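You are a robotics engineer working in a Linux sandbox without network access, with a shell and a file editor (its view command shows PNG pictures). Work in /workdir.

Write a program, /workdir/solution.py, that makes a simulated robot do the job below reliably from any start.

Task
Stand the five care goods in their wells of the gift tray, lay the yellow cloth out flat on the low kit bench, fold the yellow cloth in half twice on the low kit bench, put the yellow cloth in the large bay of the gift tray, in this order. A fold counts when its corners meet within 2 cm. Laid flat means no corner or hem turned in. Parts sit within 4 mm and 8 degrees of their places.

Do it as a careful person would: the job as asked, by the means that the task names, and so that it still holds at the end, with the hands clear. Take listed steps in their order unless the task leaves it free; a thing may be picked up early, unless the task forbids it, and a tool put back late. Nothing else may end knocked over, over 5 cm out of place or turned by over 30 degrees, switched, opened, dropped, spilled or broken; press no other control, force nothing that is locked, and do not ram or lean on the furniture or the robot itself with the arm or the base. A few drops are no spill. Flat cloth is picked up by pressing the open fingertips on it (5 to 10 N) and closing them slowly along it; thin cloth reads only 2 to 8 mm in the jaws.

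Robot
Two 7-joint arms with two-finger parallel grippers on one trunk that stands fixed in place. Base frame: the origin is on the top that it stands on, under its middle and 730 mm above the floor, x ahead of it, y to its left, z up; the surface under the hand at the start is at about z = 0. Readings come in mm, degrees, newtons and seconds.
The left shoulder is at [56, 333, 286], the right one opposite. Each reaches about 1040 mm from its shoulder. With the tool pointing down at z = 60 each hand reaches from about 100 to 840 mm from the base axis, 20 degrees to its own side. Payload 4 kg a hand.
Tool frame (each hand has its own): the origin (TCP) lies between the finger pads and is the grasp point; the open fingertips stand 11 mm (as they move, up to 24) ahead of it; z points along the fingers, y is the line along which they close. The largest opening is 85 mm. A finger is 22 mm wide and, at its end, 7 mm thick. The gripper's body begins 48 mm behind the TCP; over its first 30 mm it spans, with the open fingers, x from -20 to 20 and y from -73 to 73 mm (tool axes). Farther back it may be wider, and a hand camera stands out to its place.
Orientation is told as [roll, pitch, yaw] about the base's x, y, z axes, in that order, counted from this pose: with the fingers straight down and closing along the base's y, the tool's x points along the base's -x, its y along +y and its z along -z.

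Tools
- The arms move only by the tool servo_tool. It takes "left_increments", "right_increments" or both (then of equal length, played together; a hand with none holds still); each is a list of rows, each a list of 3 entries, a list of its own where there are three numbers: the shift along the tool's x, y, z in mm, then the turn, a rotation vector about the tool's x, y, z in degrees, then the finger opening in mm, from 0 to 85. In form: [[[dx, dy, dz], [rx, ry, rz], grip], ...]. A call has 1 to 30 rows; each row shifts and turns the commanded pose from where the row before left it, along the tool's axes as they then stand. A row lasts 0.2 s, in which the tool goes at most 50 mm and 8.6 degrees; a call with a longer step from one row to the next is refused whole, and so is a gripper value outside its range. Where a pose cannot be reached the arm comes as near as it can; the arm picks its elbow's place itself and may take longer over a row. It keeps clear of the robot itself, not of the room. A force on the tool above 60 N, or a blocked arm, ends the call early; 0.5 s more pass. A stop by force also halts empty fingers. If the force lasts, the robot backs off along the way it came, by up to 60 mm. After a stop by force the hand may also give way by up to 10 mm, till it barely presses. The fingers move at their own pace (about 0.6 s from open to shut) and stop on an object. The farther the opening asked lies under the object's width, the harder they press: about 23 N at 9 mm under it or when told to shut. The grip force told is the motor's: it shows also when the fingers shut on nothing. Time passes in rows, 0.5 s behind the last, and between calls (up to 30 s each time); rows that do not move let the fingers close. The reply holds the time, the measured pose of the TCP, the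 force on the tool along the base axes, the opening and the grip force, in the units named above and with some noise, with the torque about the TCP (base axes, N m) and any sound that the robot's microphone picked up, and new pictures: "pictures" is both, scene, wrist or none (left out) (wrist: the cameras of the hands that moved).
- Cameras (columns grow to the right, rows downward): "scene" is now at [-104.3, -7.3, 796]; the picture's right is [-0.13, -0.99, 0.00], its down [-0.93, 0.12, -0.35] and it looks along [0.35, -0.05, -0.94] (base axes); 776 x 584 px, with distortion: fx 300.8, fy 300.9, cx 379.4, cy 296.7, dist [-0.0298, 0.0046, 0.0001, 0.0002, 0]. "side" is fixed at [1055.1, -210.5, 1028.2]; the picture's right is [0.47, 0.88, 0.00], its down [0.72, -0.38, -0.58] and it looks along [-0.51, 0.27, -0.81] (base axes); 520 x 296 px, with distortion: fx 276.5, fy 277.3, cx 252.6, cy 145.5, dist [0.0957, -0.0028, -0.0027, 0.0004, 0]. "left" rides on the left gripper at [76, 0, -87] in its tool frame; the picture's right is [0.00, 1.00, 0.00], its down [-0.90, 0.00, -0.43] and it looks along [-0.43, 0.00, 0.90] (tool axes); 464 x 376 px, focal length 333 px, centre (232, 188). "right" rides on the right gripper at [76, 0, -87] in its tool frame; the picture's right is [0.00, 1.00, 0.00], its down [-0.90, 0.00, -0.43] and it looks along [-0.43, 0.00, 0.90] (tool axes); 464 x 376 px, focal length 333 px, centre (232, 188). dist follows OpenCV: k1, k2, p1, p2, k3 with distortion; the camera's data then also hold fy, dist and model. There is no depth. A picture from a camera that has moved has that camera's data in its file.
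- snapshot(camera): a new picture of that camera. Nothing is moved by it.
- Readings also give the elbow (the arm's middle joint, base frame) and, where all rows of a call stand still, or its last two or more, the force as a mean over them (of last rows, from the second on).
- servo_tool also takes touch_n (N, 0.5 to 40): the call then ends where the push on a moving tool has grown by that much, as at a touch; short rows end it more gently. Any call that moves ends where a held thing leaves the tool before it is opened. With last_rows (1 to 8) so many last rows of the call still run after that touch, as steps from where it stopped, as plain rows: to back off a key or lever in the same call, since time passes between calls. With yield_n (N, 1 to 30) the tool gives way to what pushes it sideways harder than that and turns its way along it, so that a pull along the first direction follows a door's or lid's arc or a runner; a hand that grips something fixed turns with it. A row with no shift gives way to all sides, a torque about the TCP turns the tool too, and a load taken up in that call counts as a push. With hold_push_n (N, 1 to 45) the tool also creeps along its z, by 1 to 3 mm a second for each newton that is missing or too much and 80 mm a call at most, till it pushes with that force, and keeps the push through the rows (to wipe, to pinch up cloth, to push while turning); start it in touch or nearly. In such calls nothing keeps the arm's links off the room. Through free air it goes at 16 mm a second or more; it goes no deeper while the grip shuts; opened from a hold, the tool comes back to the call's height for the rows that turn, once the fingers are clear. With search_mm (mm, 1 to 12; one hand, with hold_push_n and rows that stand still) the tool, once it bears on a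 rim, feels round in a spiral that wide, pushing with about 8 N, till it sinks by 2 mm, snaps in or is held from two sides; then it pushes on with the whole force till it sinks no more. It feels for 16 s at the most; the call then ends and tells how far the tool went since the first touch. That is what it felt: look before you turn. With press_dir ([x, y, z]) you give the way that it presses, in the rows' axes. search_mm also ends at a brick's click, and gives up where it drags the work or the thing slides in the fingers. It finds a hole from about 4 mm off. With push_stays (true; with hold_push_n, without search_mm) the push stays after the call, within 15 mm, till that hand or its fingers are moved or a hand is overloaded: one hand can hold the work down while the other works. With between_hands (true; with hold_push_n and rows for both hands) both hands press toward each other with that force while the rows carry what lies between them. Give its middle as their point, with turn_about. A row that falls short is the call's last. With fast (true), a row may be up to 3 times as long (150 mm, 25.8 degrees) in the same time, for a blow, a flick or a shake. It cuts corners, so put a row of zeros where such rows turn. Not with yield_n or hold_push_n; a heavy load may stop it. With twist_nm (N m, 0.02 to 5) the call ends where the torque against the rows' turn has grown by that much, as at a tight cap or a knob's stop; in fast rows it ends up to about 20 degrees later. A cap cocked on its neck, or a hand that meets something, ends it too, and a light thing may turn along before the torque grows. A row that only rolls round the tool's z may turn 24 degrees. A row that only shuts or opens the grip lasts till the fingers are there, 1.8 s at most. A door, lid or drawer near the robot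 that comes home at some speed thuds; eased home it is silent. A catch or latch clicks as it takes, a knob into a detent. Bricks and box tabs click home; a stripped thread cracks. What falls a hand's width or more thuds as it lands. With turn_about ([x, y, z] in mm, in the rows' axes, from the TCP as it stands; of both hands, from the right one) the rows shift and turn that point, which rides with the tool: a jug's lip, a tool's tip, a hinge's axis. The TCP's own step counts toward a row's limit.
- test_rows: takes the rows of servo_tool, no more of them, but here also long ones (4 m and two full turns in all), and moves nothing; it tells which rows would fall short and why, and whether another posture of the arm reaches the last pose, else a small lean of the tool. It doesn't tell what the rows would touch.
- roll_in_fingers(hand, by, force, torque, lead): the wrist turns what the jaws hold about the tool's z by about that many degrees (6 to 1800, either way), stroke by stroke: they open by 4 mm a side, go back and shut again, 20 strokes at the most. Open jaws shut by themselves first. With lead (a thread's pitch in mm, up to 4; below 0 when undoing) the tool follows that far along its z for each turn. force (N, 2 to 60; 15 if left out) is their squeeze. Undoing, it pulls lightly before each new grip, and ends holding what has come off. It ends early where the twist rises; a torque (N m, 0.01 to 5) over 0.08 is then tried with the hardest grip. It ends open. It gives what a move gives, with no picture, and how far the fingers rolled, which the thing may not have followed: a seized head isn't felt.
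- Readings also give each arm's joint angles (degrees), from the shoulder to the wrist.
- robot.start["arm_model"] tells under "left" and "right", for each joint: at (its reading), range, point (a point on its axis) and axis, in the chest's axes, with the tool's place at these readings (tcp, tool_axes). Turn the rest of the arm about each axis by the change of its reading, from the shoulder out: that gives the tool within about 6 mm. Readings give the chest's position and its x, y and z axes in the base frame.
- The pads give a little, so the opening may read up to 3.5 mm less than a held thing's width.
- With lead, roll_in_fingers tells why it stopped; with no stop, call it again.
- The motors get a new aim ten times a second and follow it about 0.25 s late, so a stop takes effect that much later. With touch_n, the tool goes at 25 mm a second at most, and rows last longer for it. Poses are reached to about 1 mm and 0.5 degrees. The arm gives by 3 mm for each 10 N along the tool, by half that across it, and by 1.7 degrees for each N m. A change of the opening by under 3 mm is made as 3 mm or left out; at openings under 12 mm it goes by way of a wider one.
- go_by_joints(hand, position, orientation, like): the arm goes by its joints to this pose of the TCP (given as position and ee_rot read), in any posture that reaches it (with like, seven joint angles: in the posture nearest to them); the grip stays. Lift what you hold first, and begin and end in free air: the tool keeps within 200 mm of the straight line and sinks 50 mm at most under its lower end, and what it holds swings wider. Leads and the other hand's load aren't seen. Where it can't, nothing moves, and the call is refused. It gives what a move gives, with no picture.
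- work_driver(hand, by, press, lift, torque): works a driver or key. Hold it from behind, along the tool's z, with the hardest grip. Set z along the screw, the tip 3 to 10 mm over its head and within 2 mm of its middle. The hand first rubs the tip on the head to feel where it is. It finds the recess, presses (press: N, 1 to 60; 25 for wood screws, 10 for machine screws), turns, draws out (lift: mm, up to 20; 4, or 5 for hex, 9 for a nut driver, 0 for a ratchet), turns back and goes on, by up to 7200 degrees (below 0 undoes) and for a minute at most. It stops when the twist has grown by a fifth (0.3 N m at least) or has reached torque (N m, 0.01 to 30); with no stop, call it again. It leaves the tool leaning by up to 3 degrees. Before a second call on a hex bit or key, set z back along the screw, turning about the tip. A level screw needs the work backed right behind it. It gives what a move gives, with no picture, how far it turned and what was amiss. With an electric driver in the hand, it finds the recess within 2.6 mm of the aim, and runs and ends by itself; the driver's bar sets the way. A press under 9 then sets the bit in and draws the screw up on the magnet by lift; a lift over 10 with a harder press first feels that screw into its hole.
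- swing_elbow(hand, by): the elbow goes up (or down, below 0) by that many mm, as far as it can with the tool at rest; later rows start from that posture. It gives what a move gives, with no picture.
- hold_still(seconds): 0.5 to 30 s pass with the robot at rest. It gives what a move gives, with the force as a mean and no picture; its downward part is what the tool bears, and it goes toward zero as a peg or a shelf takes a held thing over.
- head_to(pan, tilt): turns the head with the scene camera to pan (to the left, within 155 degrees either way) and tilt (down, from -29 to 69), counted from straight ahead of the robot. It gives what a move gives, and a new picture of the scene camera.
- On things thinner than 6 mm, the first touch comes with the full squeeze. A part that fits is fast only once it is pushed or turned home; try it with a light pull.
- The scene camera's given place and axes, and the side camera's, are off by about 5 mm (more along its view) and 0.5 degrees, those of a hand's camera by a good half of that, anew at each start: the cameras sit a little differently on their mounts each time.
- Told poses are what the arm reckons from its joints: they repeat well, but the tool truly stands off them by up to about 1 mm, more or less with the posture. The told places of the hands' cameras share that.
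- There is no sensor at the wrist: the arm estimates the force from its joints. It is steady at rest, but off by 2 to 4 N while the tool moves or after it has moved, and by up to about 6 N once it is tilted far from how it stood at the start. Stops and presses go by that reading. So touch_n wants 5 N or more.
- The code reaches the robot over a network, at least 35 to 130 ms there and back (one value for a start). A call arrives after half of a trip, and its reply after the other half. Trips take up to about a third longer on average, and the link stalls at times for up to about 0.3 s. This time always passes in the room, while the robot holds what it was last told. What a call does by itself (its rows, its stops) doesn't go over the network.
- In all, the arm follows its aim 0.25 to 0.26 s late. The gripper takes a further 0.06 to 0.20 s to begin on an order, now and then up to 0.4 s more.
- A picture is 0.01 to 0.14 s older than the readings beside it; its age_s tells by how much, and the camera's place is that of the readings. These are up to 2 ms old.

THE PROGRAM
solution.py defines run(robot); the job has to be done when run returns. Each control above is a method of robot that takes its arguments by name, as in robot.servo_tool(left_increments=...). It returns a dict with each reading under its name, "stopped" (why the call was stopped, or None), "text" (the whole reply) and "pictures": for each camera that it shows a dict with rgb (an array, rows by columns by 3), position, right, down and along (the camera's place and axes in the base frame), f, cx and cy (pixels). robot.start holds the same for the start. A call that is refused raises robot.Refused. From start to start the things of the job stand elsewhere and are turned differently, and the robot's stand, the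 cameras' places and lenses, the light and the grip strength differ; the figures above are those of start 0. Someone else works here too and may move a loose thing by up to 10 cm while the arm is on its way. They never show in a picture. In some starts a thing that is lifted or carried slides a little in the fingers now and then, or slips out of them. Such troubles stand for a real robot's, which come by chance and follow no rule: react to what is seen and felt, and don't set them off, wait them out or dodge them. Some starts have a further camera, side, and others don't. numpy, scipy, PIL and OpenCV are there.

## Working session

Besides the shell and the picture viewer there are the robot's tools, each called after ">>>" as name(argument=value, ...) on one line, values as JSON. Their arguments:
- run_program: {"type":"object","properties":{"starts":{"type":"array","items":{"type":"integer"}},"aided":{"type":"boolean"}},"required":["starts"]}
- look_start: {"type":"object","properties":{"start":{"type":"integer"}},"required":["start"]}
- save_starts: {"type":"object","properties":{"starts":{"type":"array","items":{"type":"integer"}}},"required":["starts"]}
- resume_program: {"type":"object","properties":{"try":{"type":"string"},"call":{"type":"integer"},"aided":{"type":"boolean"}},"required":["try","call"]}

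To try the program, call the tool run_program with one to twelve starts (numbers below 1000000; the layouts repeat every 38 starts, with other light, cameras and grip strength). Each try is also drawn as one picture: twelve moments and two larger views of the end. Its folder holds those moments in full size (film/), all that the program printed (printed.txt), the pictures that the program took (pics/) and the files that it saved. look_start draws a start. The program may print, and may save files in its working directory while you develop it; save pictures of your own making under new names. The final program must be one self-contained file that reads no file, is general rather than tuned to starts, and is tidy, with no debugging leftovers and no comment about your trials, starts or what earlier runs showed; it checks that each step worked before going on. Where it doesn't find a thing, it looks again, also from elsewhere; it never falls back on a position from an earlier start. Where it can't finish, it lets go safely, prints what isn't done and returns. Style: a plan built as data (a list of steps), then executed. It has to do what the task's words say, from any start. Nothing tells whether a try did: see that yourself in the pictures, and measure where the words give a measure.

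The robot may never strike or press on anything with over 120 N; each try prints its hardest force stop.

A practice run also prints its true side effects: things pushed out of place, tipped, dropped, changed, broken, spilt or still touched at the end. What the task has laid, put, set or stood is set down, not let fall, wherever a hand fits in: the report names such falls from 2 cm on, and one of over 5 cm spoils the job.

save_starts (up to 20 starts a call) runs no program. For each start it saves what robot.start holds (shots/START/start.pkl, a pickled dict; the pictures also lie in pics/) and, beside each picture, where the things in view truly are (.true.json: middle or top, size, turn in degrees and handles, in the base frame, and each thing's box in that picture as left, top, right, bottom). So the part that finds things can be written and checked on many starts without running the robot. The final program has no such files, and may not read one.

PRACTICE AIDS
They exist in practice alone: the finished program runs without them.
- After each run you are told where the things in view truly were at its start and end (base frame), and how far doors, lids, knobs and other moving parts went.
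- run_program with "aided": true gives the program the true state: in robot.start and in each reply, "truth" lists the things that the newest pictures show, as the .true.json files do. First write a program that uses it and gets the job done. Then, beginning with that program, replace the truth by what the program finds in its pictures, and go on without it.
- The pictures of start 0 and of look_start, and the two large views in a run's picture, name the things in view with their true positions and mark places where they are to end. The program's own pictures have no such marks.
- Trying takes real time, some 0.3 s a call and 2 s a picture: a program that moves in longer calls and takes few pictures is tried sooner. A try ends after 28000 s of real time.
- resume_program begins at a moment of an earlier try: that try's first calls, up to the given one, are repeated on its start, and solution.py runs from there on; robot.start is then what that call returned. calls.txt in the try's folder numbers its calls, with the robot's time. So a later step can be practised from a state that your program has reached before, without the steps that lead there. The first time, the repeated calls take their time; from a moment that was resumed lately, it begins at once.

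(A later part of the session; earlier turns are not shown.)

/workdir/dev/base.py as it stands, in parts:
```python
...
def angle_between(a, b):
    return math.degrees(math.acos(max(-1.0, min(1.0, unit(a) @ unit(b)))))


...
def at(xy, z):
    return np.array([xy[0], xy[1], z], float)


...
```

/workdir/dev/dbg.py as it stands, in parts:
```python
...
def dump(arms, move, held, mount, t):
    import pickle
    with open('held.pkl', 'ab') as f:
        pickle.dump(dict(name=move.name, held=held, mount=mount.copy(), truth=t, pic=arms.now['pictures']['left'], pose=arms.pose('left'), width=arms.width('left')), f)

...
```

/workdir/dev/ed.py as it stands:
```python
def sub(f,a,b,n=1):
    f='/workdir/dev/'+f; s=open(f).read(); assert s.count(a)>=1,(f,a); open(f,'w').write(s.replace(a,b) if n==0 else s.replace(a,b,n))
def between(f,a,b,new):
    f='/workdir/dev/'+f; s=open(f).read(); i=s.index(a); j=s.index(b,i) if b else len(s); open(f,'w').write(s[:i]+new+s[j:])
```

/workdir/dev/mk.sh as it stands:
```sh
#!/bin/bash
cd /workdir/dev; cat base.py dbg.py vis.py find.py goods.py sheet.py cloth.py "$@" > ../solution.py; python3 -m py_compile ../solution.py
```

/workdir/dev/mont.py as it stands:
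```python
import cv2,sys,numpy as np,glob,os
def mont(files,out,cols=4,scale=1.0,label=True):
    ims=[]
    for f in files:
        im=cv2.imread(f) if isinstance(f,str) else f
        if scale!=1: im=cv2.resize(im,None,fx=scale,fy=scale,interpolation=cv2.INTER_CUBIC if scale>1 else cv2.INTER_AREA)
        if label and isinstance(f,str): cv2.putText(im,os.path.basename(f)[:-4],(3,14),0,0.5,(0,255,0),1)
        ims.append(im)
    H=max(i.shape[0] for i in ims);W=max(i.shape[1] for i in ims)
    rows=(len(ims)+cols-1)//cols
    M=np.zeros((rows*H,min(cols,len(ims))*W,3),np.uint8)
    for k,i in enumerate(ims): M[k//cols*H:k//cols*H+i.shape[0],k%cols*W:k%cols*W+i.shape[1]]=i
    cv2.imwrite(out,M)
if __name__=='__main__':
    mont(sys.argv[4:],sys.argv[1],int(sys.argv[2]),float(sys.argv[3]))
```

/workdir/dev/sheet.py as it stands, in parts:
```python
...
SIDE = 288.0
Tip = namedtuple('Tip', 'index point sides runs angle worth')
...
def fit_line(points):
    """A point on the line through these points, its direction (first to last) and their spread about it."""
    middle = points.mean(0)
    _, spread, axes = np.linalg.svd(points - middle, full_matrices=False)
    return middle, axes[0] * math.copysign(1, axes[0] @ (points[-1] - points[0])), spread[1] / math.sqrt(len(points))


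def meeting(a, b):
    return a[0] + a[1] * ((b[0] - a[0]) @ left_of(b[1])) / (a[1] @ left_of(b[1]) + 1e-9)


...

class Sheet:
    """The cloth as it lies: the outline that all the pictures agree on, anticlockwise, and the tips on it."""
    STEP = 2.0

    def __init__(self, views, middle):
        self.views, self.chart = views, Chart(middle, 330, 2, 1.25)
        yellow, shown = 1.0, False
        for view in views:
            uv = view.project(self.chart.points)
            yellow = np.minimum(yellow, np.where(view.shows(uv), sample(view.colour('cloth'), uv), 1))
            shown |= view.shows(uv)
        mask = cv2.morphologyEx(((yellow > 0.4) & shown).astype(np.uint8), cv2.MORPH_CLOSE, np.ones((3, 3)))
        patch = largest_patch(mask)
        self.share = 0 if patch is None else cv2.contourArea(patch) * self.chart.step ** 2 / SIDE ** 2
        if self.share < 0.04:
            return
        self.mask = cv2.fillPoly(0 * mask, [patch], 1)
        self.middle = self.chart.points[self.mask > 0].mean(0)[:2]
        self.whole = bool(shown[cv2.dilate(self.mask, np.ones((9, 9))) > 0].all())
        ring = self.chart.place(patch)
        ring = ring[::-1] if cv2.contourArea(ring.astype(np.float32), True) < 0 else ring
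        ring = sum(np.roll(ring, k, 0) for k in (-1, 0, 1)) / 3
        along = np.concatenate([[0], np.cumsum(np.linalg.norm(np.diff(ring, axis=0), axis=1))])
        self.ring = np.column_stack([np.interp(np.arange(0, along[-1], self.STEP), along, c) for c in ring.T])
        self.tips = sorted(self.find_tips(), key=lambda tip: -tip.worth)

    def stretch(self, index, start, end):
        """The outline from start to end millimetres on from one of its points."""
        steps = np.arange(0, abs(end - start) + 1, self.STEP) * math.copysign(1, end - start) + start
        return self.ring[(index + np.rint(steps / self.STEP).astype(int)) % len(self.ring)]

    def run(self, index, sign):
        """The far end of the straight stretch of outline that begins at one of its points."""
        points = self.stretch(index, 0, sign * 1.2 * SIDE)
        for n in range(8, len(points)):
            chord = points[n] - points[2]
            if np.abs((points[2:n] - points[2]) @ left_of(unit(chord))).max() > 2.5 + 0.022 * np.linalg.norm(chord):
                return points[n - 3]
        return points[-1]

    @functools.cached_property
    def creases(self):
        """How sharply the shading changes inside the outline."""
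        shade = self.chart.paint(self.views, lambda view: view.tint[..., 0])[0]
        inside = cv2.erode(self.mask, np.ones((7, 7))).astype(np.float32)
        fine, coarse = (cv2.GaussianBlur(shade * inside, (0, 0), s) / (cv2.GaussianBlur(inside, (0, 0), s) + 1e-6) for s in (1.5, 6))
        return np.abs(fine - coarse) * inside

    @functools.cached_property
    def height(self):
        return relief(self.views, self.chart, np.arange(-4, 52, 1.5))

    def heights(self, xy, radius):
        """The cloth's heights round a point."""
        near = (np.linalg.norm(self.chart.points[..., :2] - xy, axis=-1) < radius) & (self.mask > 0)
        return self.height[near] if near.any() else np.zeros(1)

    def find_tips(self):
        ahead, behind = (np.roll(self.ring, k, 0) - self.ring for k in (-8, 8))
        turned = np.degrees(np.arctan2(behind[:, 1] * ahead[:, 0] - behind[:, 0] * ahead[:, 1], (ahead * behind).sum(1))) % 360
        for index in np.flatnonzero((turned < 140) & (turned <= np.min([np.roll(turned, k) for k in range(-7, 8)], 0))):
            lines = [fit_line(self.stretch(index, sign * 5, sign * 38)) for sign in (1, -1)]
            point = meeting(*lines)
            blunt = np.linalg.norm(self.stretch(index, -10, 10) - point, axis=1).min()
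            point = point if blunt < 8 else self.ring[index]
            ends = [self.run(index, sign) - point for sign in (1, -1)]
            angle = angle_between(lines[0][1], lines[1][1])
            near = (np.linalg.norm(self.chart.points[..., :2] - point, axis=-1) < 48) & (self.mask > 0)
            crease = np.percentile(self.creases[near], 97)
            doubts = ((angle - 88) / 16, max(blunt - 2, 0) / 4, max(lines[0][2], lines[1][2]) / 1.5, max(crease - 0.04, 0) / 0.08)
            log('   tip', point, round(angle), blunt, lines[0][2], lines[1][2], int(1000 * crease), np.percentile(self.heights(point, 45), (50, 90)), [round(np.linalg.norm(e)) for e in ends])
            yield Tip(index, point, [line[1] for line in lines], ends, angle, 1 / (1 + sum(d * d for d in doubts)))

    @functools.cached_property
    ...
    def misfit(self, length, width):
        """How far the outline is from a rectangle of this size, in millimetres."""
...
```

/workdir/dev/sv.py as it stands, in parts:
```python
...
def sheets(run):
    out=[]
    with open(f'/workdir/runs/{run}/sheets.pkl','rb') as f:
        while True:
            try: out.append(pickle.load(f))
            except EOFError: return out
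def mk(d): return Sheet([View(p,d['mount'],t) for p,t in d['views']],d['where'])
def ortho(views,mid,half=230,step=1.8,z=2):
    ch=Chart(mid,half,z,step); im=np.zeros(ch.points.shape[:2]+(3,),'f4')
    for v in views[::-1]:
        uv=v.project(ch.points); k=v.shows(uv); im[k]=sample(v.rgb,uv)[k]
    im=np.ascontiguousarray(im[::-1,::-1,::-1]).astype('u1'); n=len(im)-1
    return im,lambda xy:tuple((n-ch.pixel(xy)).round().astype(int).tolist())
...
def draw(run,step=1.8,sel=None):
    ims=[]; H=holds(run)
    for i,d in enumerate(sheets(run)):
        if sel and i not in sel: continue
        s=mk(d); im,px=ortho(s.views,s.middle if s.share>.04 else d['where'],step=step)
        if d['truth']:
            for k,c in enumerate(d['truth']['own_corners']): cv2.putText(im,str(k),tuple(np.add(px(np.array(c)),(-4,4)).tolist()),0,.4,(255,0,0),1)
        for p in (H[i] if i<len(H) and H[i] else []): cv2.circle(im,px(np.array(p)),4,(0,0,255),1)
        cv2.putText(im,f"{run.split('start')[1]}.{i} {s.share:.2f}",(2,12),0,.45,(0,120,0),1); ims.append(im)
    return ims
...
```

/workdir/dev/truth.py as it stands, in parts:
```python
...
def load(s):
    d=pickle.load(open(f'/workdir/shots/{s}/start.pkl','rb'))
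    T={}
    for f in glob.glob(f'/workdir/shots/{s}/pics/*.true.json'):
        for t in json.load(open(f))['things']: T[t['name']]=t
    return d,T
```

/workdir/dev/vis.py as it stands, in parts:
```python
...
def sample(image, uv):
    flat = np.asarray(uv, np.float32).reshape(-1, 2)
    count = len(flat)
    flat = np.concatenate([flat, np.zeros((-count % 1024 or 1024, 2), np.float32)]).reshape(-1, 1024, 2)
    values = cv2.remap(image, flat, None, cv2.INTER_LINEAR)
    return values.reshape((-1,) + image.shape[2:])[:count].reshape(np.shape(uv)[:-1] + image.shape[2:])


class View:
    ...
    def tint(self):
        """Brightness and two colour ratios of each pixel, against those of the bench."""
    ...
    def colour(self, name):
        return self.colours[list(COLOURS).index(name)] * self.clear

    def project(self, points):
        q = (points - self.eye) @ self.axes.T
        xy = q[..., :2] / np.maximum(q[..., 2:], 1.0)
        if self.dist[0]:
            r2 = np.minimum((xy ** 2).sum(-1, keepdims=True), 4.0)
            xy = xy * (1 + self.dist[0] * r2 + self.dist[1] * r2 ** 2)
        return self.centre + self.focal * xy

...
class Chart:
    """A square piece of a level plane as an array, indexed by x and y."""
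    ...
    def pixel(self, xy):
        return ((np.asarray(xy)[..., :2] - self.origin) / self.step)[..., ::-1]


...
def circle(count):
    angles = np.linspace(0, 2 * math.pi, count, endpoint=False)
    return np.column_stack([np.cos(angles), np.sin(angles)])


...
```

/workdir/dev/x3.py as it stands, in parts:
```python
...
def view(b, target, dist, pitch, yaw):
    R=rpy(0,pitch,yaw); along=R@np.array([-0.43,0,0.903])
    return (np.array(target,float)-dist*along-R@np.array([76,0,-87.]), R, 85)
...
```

View /workdir/dev/a.png

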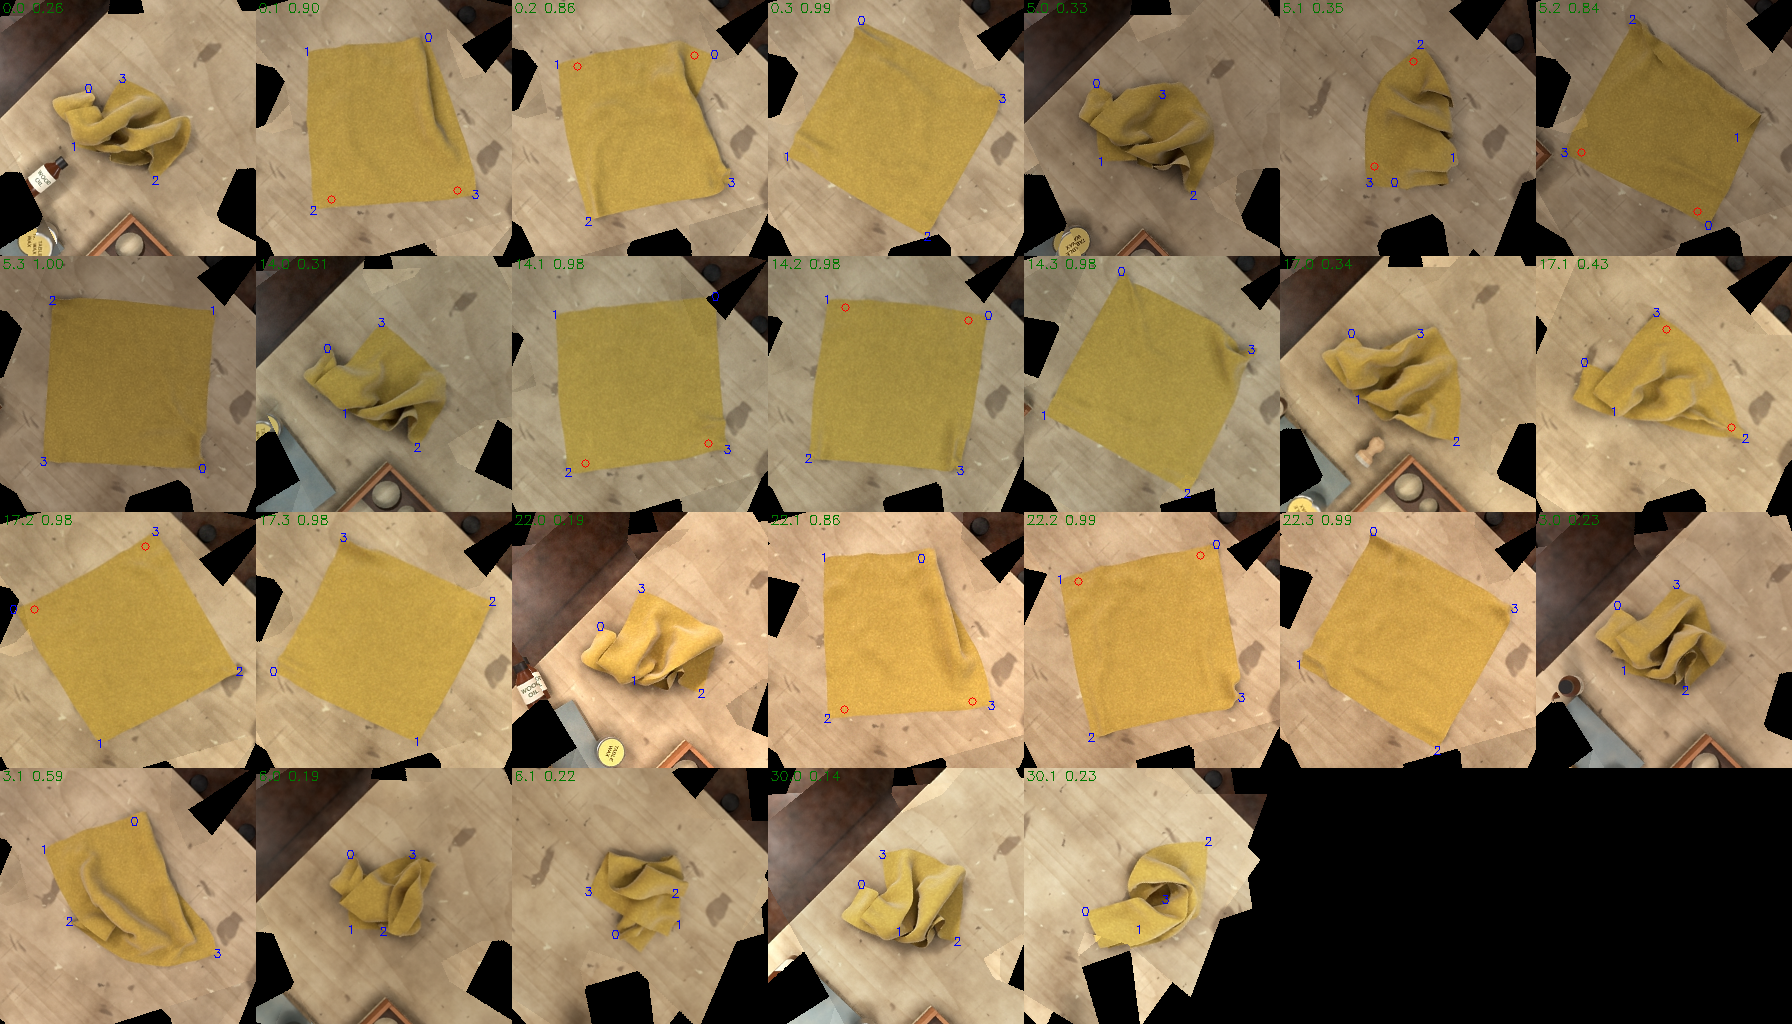

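```bash
cd /workdir
cd dev; export OMP_NUM_THREADS=1 OPENBLAS_NUM_THREADS=1; cat > t19.py <<'E'
from sv import *
ims=[]
for s in (22,30):
    d=sheets(f'018_start{s}')[0]; sh=mk(d)
    for v in sh.views:
        im=v.rgb[...,::-1].astype('u1').copy()
        cs=cv2.findContours((v.colour('cloth')>0.4).astype('u1'),cv2.RETR_LIST,cv2.CHAIN_APPROX_NONE)[0]; cv2.drawContours(im,cs,-1,(255,0,0),1); ims.append(im)
        uv=v.project(at(sh.middle,15)[None])[0].astype(int); t=v.tint[uv[1]-25:uv[1]+25,uv[0]-25:uv[0]+25].reshape(-1,3)
        print(s,np.percentile(t,(10,50,90),axis=0).round(2).tolist(),v.rgb[uv[1]-25:uv[1]+25,uv[0]-25:uv[0]+25].reshape(-1,3).mean(0).round())
mont(ims,'a.png',3)
E
python3 t19.py
```

```text
22 [[-0.42, 0.03, 0.28], [0.05, 0.07, 0.42], [0.12, 0.09, 0.5]] [233. 184.  95.]
22 [[-0.29, 0.06, 0.4], [0.08, 0.08, 0.49], [0.13, 0.09, 0.52]] [207. 161.  77.]
22 [[-0.6, 0.04, 0.24], [-0.04, 0.06, 0.43], [0.09, 0.09, 0.53]] [194. 151.  77.]
30 [[-0.37, 0.03, 0.17], [-0.01, 0.06, 0.46], [0.05, 0.08, 0.51]] [200. 170.  92.]
30 [[-0.59, 0.03, 0.08], [-0.08, 0.07, 0.46], [0.04, 0.09, 0.51]] [223. 189. 103.]
30 [[-1.16, 0.02, 0.02], [-0.1, 0.06, 0.38], [0.05, 0.14, 0.63]] [194. 164.  96.]
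```

View /workdir/dev/a.png

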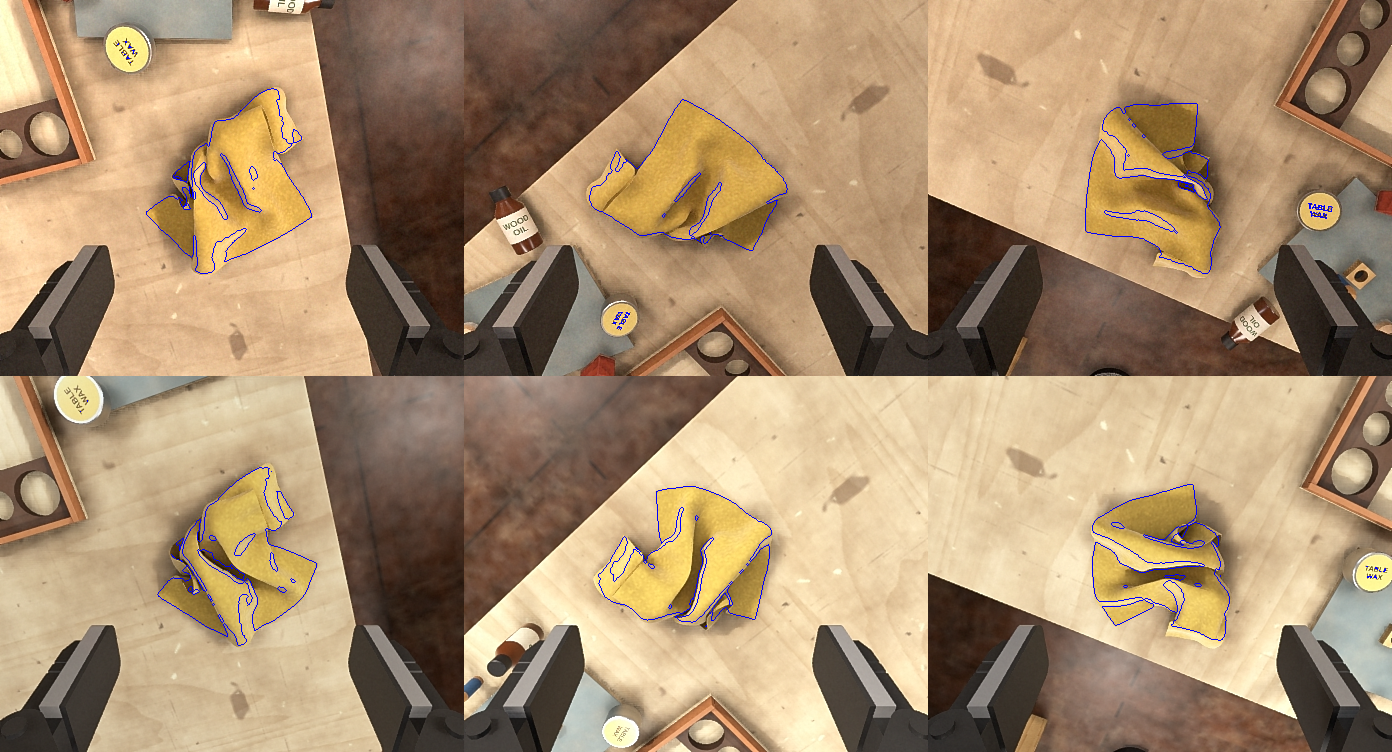

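```bash
cd /workdir/dev; export OMP_NUM_THREADS=1 OPENBLAS_NUM_THREADS=1; python3 - <<'E'
from ed import *
sub('sheet.py','''class Sheet:
''','''def cloth_in(view):
    """The chance of cloth at each pixel, with the pale sheen on its ridges filled in."""
    chance = view.colour('cloth')
    disc = cv2.getStructuringElement(cv2.MORPH_ELLIPSE, (11, 11))
    closed = cv2.morphologyEx(((chance > 0.4) | (view.clear == 0)).astype(np.uint8), cv2.MORPH_CLOSE, disc)
    pale = (view.tint[..., 2] > 0.1) & (view.tint[..., 1] < 0.17)
    patches = cv2.findContours((closed | pale) * view.clear, cv2.RETR_EXTERNAL, cv2.CHAIN_APPROX_NONE)[0]
    return np.maximum(chance, cv2.erode(cv2.fillPoly(0 * closed, patches, 1), np.ones((5, 5))))


class Sheet:
''')
sub('sheet.py',"sample(view.colour('cloth'), uv), 1))","sample(cloth_in(view), uv), 1))")
between('sheet.py',"    def find_tips(self):","    @functools.cached_property\n    def corners",'''    def find_tips(self):
        ahead, behind = (np.roll(self.ring, k, 0) - self.ring for k in (-8, 8))
        turned = np.degrees(np.arctan2(behind[:, 1] * ahead[:, 0] - behind[:, 0] * ahead[:, 1], (ahead * behind).sum(1))) % 360
        for index in np.flatnonzero((turned < 140) & (turned <= np.min([np.roll(turned, k) for k in range(-7, 8)], 0))):
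            lines = [fit_line(self.stretch(index, sign * 5, sign * 38)) for sign in (1, -1)]
            point = meeting(*lines)
            blunt = np.linalg.norm(self.stretch(index, -10, 10) - point, axis=1).min()
            point = point if blunt < 8 else self.ring[index]
            ends = [self.run(index, sign) - point for sign in (1, -1)]
            angle = angle_between(lines[0][1], lines[1][1])
            crease = np.percentile(self.creases[self.near(point, 48)], 97)
            low, high = np.median(self.height[self.near(point, 22)]), np.percentile(self.height[self.near(point, 45)], 75)
            self.feats.append((point, angle, blunt, max(lines[0][2], lines[1][2]), crease, low, high, min(np.linalg.norm(e) for e in ends)))
            yield Tip(index, point, [line[1] for line in lines], ends, angle, 1)

''')
between('sheet.py',"    def heights(self, xy, radius):","    def find_tips",'''    def near(self, xy, radius):
        """The part of the chart that is cloth and lies within radius of a point."""
        return (np.linalg.norm(self.chart.points[..., :2] - xy, axis=-1) < radius) & (self.mask > 0)

''')
sub('sheet.py',"        self.tips = sorted","        self.feats = []\n        self.tips = sorted")
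E
./mk.sh x6.py; cat > t20.py <<'E'
from sv import *
from multiprocessing import Pool
import os
def one(run):
    out=[]
    for i,d in enumerate(sheets(run)):
        s=mk(d)
        if s.share<.04 or not d['truth']: continue
        C=np.array(d['truth']['own_corners'])
        inside=cv2.erode(s.mask,np.ones((9,9)))>0
        out.append((run,i,s.share,d['truth']['lies_open'],[(*f[1:],np.linalg.norm(C[:,:2]-f[0],axis=1).min()) for f in s.feats],s.misfit(SIDE,SIDE),np.percentile(s.height[inside],(50,95,99.5)),C[:,2].max()))
    return out
if __name__=='__main__':
    runs=[os.path.basename(p) for r in sys.argv[1:] for p in glob.glob(f'/workdir/runs/{r}_start*')]
    R=sum(Pool(2).map(one,runs),[]); pickle.dump(R,open('tips.pkl','wb'))
E
time python3 t20.py 017 018; cat > t21.py <<'E'
import pickle,numpy as np
from scipy.optimize import minimize
R=pickle.load(open('tips.pkl','rb'))
print('share err',np.percentile([r[2]-r[3] for r in R],(0,5,50,95,100)).round(2))
F=np.array([f for r in R for f in r[4]]); y=F[:,-1]<9; print(len(F),y.sum())
np.set_printoptions(suppress=True,linewidth=150)
for k,n in enumerate('angle blunt rough crease low high run'.split()): print(n,np.percentile(F[y,k],(5,25,50,75,95)).round(2),np.percentile(F[~y,k],(5,25,50,75,95)).round(2))
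X=np.column_stack([np.ones(len(F)),np.minimum(abs(F[:,0]-88),50),np.minimum(F[:,1],8),np.minimum(F[:,2],3),np.minimum(F[:,3],.2),np.clip(F[:,4],2,15),np.clip(F[:,5],2,25),np.minimum(F[:,6],100)])
sd=X.std(0)+(X.std(0)==0)*100
w=minimize(lambda w:np.logaddexp(0,-(2*y-1)*(X/sd@w)).sum()+.5*(w[1:]**2).sum(),np.zeros(X.shape[1])).x/sd; print(w.round(3)); p=1/(1+np.exp(-X@w))
for a in (0,.1,.3,.5,.7,.9): print(a,(p>a).sum(),y[p>a].sum())
for r in R:
    if r[3]>.85: print(r[0],r[1],round(r[2],2),r[3],np.round(r[5]),r[6].round(1),r[7])
E
python3 t21.py
```

```text
share err [-0.02 -0.02 -0.    0.03  0.03]
359 177
angle [ 51.91  77.81  89.31  97.28 115.4 ] [ 61.7   96.16 123.24 137.83 159.93]
blunt [0.56 1.2  2.12 3.11 8.89] [0.32 0.77 1.45 2.84 9.3 ]
rough [0.22 0.37 0.54 0.92 1.49] [0.33 0.68 1.13 1.76 2.8 ]
crease [0.02 0.03 0.04 0.07 0.15] [0.03 0.05 0.08 0.11 0.25]
low [-0.97  1.02  2.28  4.36 17.53] [ 0.88  9.05 14.09 21.53 31.82]
high [ 0.81  2.26  4.89 12.05 30.25] [ 6.45 13.87 23.25 33.79 41.49]
run [ 17.59  33.4   62.67 196.03 282.32] [  8.91  19.95  28.91  52.82 143.14]
[ 4.699 -0.066  0.218 -0.755  2.683 -0.277 -0.052 -0.009]
0 359 177
0.1 266 169
0.3 203 164
0.5 170 155
0.7 151 145
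0.9 105 104
017_start30 4 0.88 0.86 [100.  60.  47.] [ 1.6 15.4 23.9] 7.0
017_start22 4 0.94 0.92 [25.  7. 11.] [ 2.6 11.1 16.2] 17.0
017_start22 5 0.94 0.91 [17.  8. 10.] [ 2.4 11.  15.6] 17.0
017_start17 4 0.91 0.89 [42. 17. 15.] [ 1.7 12.9 22.2] 16.0
017_start17 5 0.93 0.91 [23. 14.  9.] [ 3.3 15.1 24.5] 18.0
018_start22 2 0.99 0.96 [11. 13. 10.] [1.5 5.7 7.9] 7.0
018_start22 3 0.99 0.96 [15. 15. 10.] [ 2.1  5.6 10.5] 1.0
018_start0 1 0.9 0.89 [58. 54. 50.] [ 1.8 18.  22.8] 5.0
018_start0 3 0.99 0.97 [12.  9.  6.] [2.1 6.8 9.7] 11.0
018_start5 3 1.0 0.98 [8. 7. 7.] [-0.   3.5  6.4] 12.0
018_start17 2 0.98 0.96 [8. 4. 7.] [0.8 3.7 5.4] 6.0
018_start17 3 0.98 0.96 [14. 10. 10.] [0.7 3.6 7.8] 6.0
018_start14 1 0.98 0.96 [10. 14.  8.] [0.3 3.1 9.6] 10.0
018_start14 2 0.98 0.97 [12.  8.  5.] [ 1.1  4.2 12.6] 15.0
018_start14 3 0.98 0.96 [15.  8. 11.] [ 1.   6.4 19.5] 17.0
real	0m35.330s
user	1m2.630s
sys	0m2.168s
```

```bash
cd /workdir; grep -h -E "  up|taut" runs/018_start*/log.txt | sed -E 's/\[[-0-9, ]*\] \[[-0-9, ]*\] F/F/g; s/t[0-9]+\/[0-9]+ //; s/stopped in.*/STOP/' | paste - - | cut -c1-200; sed -n 1,200p dev/x3.py | head -40; grep -h "opened\|laid" runs/018_start14/log.txt | cut -c1-200
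```

```text
  up |l F[0, 0, -1] w2.4 g2 |r F[1, -1, 0] w2.0 g22 	  taut 229 200 214 |l F[-2, 0, 1] w2.4 g2 |r F[-1, 2, -1] w2.0 g23 STOP
  up |l F[1, 2, 0] w2.0 g23 |r F[2, 0, 0] w2.0 g23 	  taut 213 200 197 |l F[1, 1, 1] w2.0 g23 |r F[2, 2, 0] w2.0 g22 STOP
  up |l F[0, 0, 1] w2.1 g10 |r F[-1, -1, 0] w2.5 g37 	  taut 226 200 213 |l F[-1, -2, 0] w2.5 g10 |r F[1, 3, -2] w2.5 g37 STOP
  up |l F[0, 0, 0] w2.1 g8 |r F[0, 0, -1] w2.1 g37 	  taut 223 200 213 |l F[3, -1, 0] w2.5 g7 |r F[-3, 1, 0] w2.1 g37 STOP
  up |l F[0, 0, -1] w2.4 g8 |r F[-2, -1, -2] w9.5 g23 	  taut 212 200 215 |l F[-2, -2, 0] w2.4 g8 |r F[1, 1, -2] w9.5 g24 STOP
  up |l F[0, 0, -2] w2.0 g24 |r F[1, 1, -2] w2.0 g24 	  taut 230 200 225 |l F[3, 0, -1] w2.0 g24 |r F[0, 1, -3] w2.0 g24 
  up |l F[1, 1, 0] w2.0 g33 |r F[0, -1, 0] w2.3 g5 	  taut 231 200 222 |l F[2, -2, 0] w2.0 g33 |r F[0, 3, 0] w3.5 g9 
  up |l F[2, 0, 1] w2.0 g33 |r F[1, -1, 2] w2.3 g5 	  taut 225 200 225 |l F[1, -2, 0] w2.0 g33 |r F[1, 0, -1] w2.3 g5 
  up |l F[-2, 2, -2] w2.0 g30 |r F[0, 0, -1] w2.4 g31 	  taut 202 200 197 |l F[1, 1, -1] w2.0 g31 |r F[-2, 0, -1] w2.4 g31 STOP
  up |l F[-1, 1, -1] w2.0 g11 |r F[1, -1, 0] w2.0 g31 	  taut 235 200 226 |l F[-1, -2, -1] w2.0 g11 |r F[0, 1, 1] w2.0 g31 
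import pickle
def view(b, target, dist, pitch, yaw):
    R=rpy(0,pitch,yaw); along=R@np.array([-0.43,0,0.903])
    return (np.array(target,float)-dist*along-R@np.array([76,0,-87.]), R, 85)
def run(robot):
    b=Arms(robot); out=[]
    T={t['name']:t for t in robot.start['truth']}
    def shot(tag,stop):
        b.go({'left':[stop,(None,)]},pictures='wrist')
        pic=dict(b.now['pictures']['left']); 
        for t in b.now['truth']: T[t['name']]=t
        out.append(dict(tag=tag,pic=pic,pos=b.now['left_position'],rot=b.now['left_ee_rot'],want=stop[0],joints=b.now['left_joint angles']))
        log(tag,np.array(b.now['left_position'])-stop[0],b.now['clock'],b.now['stopped'])
    tray=np.array(T['gift tray']['centre']); b.go({'right':[([300,-250,260],)]})
    G=at(tray[:2]+np.array([135,210]),15); phi=heading(G[:2]-[60,330])
    for y in (-300,-220,-140,-60): shot('survey',view(b,G,400,3,phi+y))
    W=at(tray[:2]+90*way(-45),20); phi=heading(W[:2]-[60,330])
    for y,d,p in ((-60,270,0),(-140,300,20),(-220,250,0),(-300,280,10)): shot('tray',view(b,W,d,p,phi+y))
    for k,n in enumerate(['tin of table wax','small oil bottle','turned wax dauber','blue filler stick','red rubbing block']):
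        c=np.array(T[n]['centre']); phi=heading(c[:2]-[60,330])
        shot(n,(at(c,150),rpy(0,0,phi-260+40*k),85))
    pickle.dump(dict(views=out,truth=T,start={k:v for k,v in robot.start.items()}),open('data.pkl','wb'))
  laid t122/284 |l [263, 66, 29] [0, 0, 0] F[0, 0, 2] w2.1 g10 |r [260, -145, 30] [0, 0, 180] F[-1, 0, 1] w2.5 g37 
  opened t125/297 |l [256, 88, 23] [0, 0, 0] F[1, -1, 2] w46.4 g0 |r [254, -167, 22] [0, 0, -180] F[0, 2, 6] w46.7 g1 
  laid t186/474 |l [379, 134, 30] [0, 0, -120] F[2, -2, 1] w2.5 g8 |r [563, 27, 32] [0, 0, -120] F[-4, 1, 2] w2.1 g37 
  opened t189/488 |l [363, 150, 22] [0, 0, -120] F[2, -2, 4] w46.4 g2 |r [587, 21, 23] [0, 0, -120] F[-1, -1, 4] w46.7 g1 
```

```bash
cd /workdir; cat dev/x2.py; sed -n '/^class Tray/,/^GOODS/p' dev/vis.py | head -60; sed -n '/^class Solid/,/^class Tray/p' dev/vis.py | head -40
```

```text
def run(robot):
    b = Arms(robot); b.grip={'left':85,'right':85}
    C=corners(b); k=C[:,:2].mean(0); a=100; d=way(a-90); n=way(a); s=k+d*30+n*60
    pinchR(b,{'left':(s,rpy(0,0,a-180))},width=44,push=9,pics='wrist')
    solo(b,'left',[(s+d*15,60,None),(s+d*70,200,None)],a-180,step=20); show(b,'up',['left']); log(oc(b))
    b.go({'right':[([430,-220,170],rpy(0,-50,90))]},pictures='both')
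    bay=np.array([297,396.]); e=way(45); yaw=a-180+(45-(a+90)); o=bay+way(-45)*-10*-1*-1
    solo(b,'left',[(bay-e*70,200,None)],yaw,step=25); show(b,'over',['left']); log(oc(b))
    solo(b,'left',[(bay+e*s,z,e*t) for s,z,t in [(-70,150,0),(-40,120,0),(30,45,0),(52,18,0)]],yaw,step=20,pictures='wrist'); show(b,'down',['left']); log(oc(b))
    b.play({'left':[[[0,0,0],[0,0,0],30]]}); show(b,'opened',['left'])
    b.go({h:[(b.pose(h)[0]-60*b.pose(h)[1][:,2],)] for h in ['left']})
    b.go({'left':[([330,360,220],rpy(0,10,-225),85)]},pictures='wrist'); log(oc(b))
class Tray:
    """x runs along the row of wells toward the tin's, y from the wells toward the large bay."""
    HALF, WALL, RIM, FLOOR, SEAT, INSERT, ROW, SPLIT = (105, 143), 7, 26, 8, 6, 18, -101, -66
    WELLS = {'block': (-78, 14, 26), 'stick': (-50, 9), 'dauber': (-21, 16), 'bottle': (18, 18), 'tin': (66.8, 26)}

    def __init__(self):
        walls = [frame(*self.HALF, 6) + (0, self.RIM)]
        points, normals = frame(self.HALF[0] - self.WALL, self.HALF[1] - self.WALL, 6)
        walls.append((points, -normals, np.where(points[:, 1] < self.SPLIT, self.INSERT, self.FLOOR), self.RIM))
        split = np.column_stack([np.linspace(-85, 85, 30), np.full(30, self.SPLIT)])
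        walls.append((split, np.tile([0.0, 1.0], (30, 1)), self.FLOOR, self.INSERT))
        for x, *size in self.WELLS.values():
            points, normals = frame(*size, 3) if len(size) == 2 else (size[0] * circle(2 * int(size[0])), circle(2 * int(size[0])))
            walls.append((points + [x, self.ROW], -normals, self.FLOOR, self.INSERT))
        self.walls = np.vstack([np.column_stack([p, n, foot + 0 * p[:, 0], top + 0 * p[:, 0]]) for p, n, foot, top in walls])

    def solids(self, p, R):
        (a, b), wall = self.HALF, self.WALL
        boxes = [((s * (a - wall / 2), 0), (wall, 2 * b, self.RIM)) for s in (1, -1)]
        boxes += [((0, s * (b - wall / 2)), (2 * a, wall, self.RIM)) for s in (1, -1)]
        boxes += [((0, 0), (2 * a, 2 * b, self.FLOOR)), ((0, (self.SPLIT - b) / 2), (2 * a, b + self.SPLIT, self.INSERT))]
        return [Solid(p + R @ at(xy, size[2] / 2), R, size) for xy, size in boxes]

    def outline(self, eye):
        xy, normal, foot, top = self.walls[:, :2], self.walls[:, 2:4], self.walls[:, 4], self.walls[:, 5]
        faces_eye = ((eye[:2] - xy) * normal).sum(1) > 0
        return np.column_stack([xy, np.where(faces_eye, foot, top)]), np.column_stack([-normal[:, 1], normal[:, 0], 0 * top])


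class Turned:
    """A round thing; its profile is a list of (height, radius, colour of the stretch up to there)."""
    round = True

    def __init__(self, profile):
        heights, self.radii = np.array([row[:2] for row in profile], float).T
        self.height, self.radius = heights.max(), self.radii.max()
        self.size = np.array([2 * self.radius, 2 * self.radius, self.height])
        self.heights = heights - self.height / 2
        self.colours = [row[2] for row in profile[1:]]
        steps = np.column_stack([np.diff(self.heights), -np.diff(self.radii)])
        self.lengths = np.linalg.norm(steps, axis=1)
        self.normals = steps / self.lengths[:, None]
        self.hull = np.vstack([np.column_stack([r * circle(16), np.full(16, z)]) for z, r in zip(self.heights, self.radii) if r])
        points, normals, colours = [], [], []
        spacing = math.sqrt(self.radius * (self.radius + self.height)) / 5
        for i, colour in enumerate(self.colours):
            count = max(1, round(self.lengths[i] / spacing))
            for t in (np.arange(count) + 0.5) / count:
                z, r = (np.interp(i + t, np.arange(len(profile)), v) for v in (self.heights, self.radii))
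                ring = circle(max(1, round(2 * math.pi * r * self.lengths[i] / count / spacing ** 2))) @ turn([0, 0, 137 * len(points)])[:2, :2]
                points += [[r * x, r * y, z] for x, y in ring]
                normals += [[self.normals[i, 0] * x, self.normals[i, 0] * y, self.normals[i, 1]] for x, y in ring]
                colours += [colour] * len(ring)
        self.skin = np.array(points), np.array(normals), np.array([list(COLOURS).index(c) for c in colours])

    def outline(self, eye):
        points, tangents = [], []
        for i, (out, up) in enumerate(self.normals):
            z, r = self.heights[i], self.radii[i]
            if i:
class Solid:
    """A box or an upright cylinder in its own frame, to keep clear of."""

    def __init__(self, p, R, size, round=False):
        self.p, self.R, self.half, self.round = np.asarray(p, float), R, np.array(size) / 2, round

    def distance(self, points):
        q = np.abs((points - self.p) @ self.R)
        if self.round:
            q[..., 0], q[..., 1] = np.hypot(q[..., 0], q[..., 1]), 0
        q -= self.half
        return np.linalg.norm(np.maximum(q, 0), axis=-1) + np.minimum(q.max(-1), 0)

    def inset(self, points):
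        """How far points lie inside a level box, seen from above."""
        return (self.half[:2] - np.abs((np.asarray(points)[..., :2] - self.p[:2]) @ self.R[:2, :2])).min(-1)


class Heap:
    """The crumpled cloth, to keep clear of."""

    def __init__(self, chart, mask):
        mask = mask.astype(np.uint8)
        self.chart = chart
        self.outside = chart.step * (cv2.distanceTransform(1 - mask, cv2.DIST_L2, 3) - cv2.distanceTransform(mask, cv2.DIST_L2, 3))
        self.p = chart.points[mask > 0].mean(0)
        self.half = np.ptp(chart.points[mask > 0], axis=0) / 2 + 30

    def distance(self, points):
        outside = sample(self.outside, self.chart.pixel(points).clip(0, len(self.outside) - 1))
        return 4 + np.maximum(outside, 0.7 * (points[..., 2] - np.clip(14 - outside, 14, 60)))


class Tray:
```

```bash
cd /workdir/dev; export OMP_NUM_THREADS=1 OPENBLAS_NUM_THREADS=1; cat > hv.py <<'E'
from sv import *
def panel(run,i,half=225,step=1.2):
    d=sheets(run)[i]; sh=mk(d); im,px=ortho(sh.views,sh.middle,half=half,step=step)
    ch=Chart(sh.middle,half,0,step); h=sample(sh.height.astype('f4'),sh.chart.pixel(ch.points))
    hm=cv2.applyColorMap(np.clip((h+3)*10,0,255).astype('u1'),cv2.COLORMAP_TURBO); hm[sample(sh.mask,sh.chart.pixel(ch.points))==0]=0
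    hm=np.ascontiguousarray(hm[::-1,::-1])
    if d['truth']:
        for k,c in enumerate(d['truth']['own_corners']): cv2.circle(im,px(np.array(c)),2,(255,0,0),1)
    cv2.polylines(hm,[np.array([px(c) for c in sh.corners])],True,(255,255,255),1)
    cv2.putText(im,f"{run.split('start')[1]}.{i}",(2,12),0,.45,(0,120,0),1)
    return im,hm
if __name__=='__main__':
    half=float(sys.argv[2]); P=[panel(f'{sys.argv[1]}_start{a.split(".")[0]}',int(a.split(".")[1]),half,half/160) for a in sys.argv[3:]]
    mont([p[0] for p in P]+[p[1] for p in P],'a.png',len(P))
E
python3 hv.py 018 215 0.3 14.2 14.3 22.3 17.3 5.3
```

```text
(no output)
```

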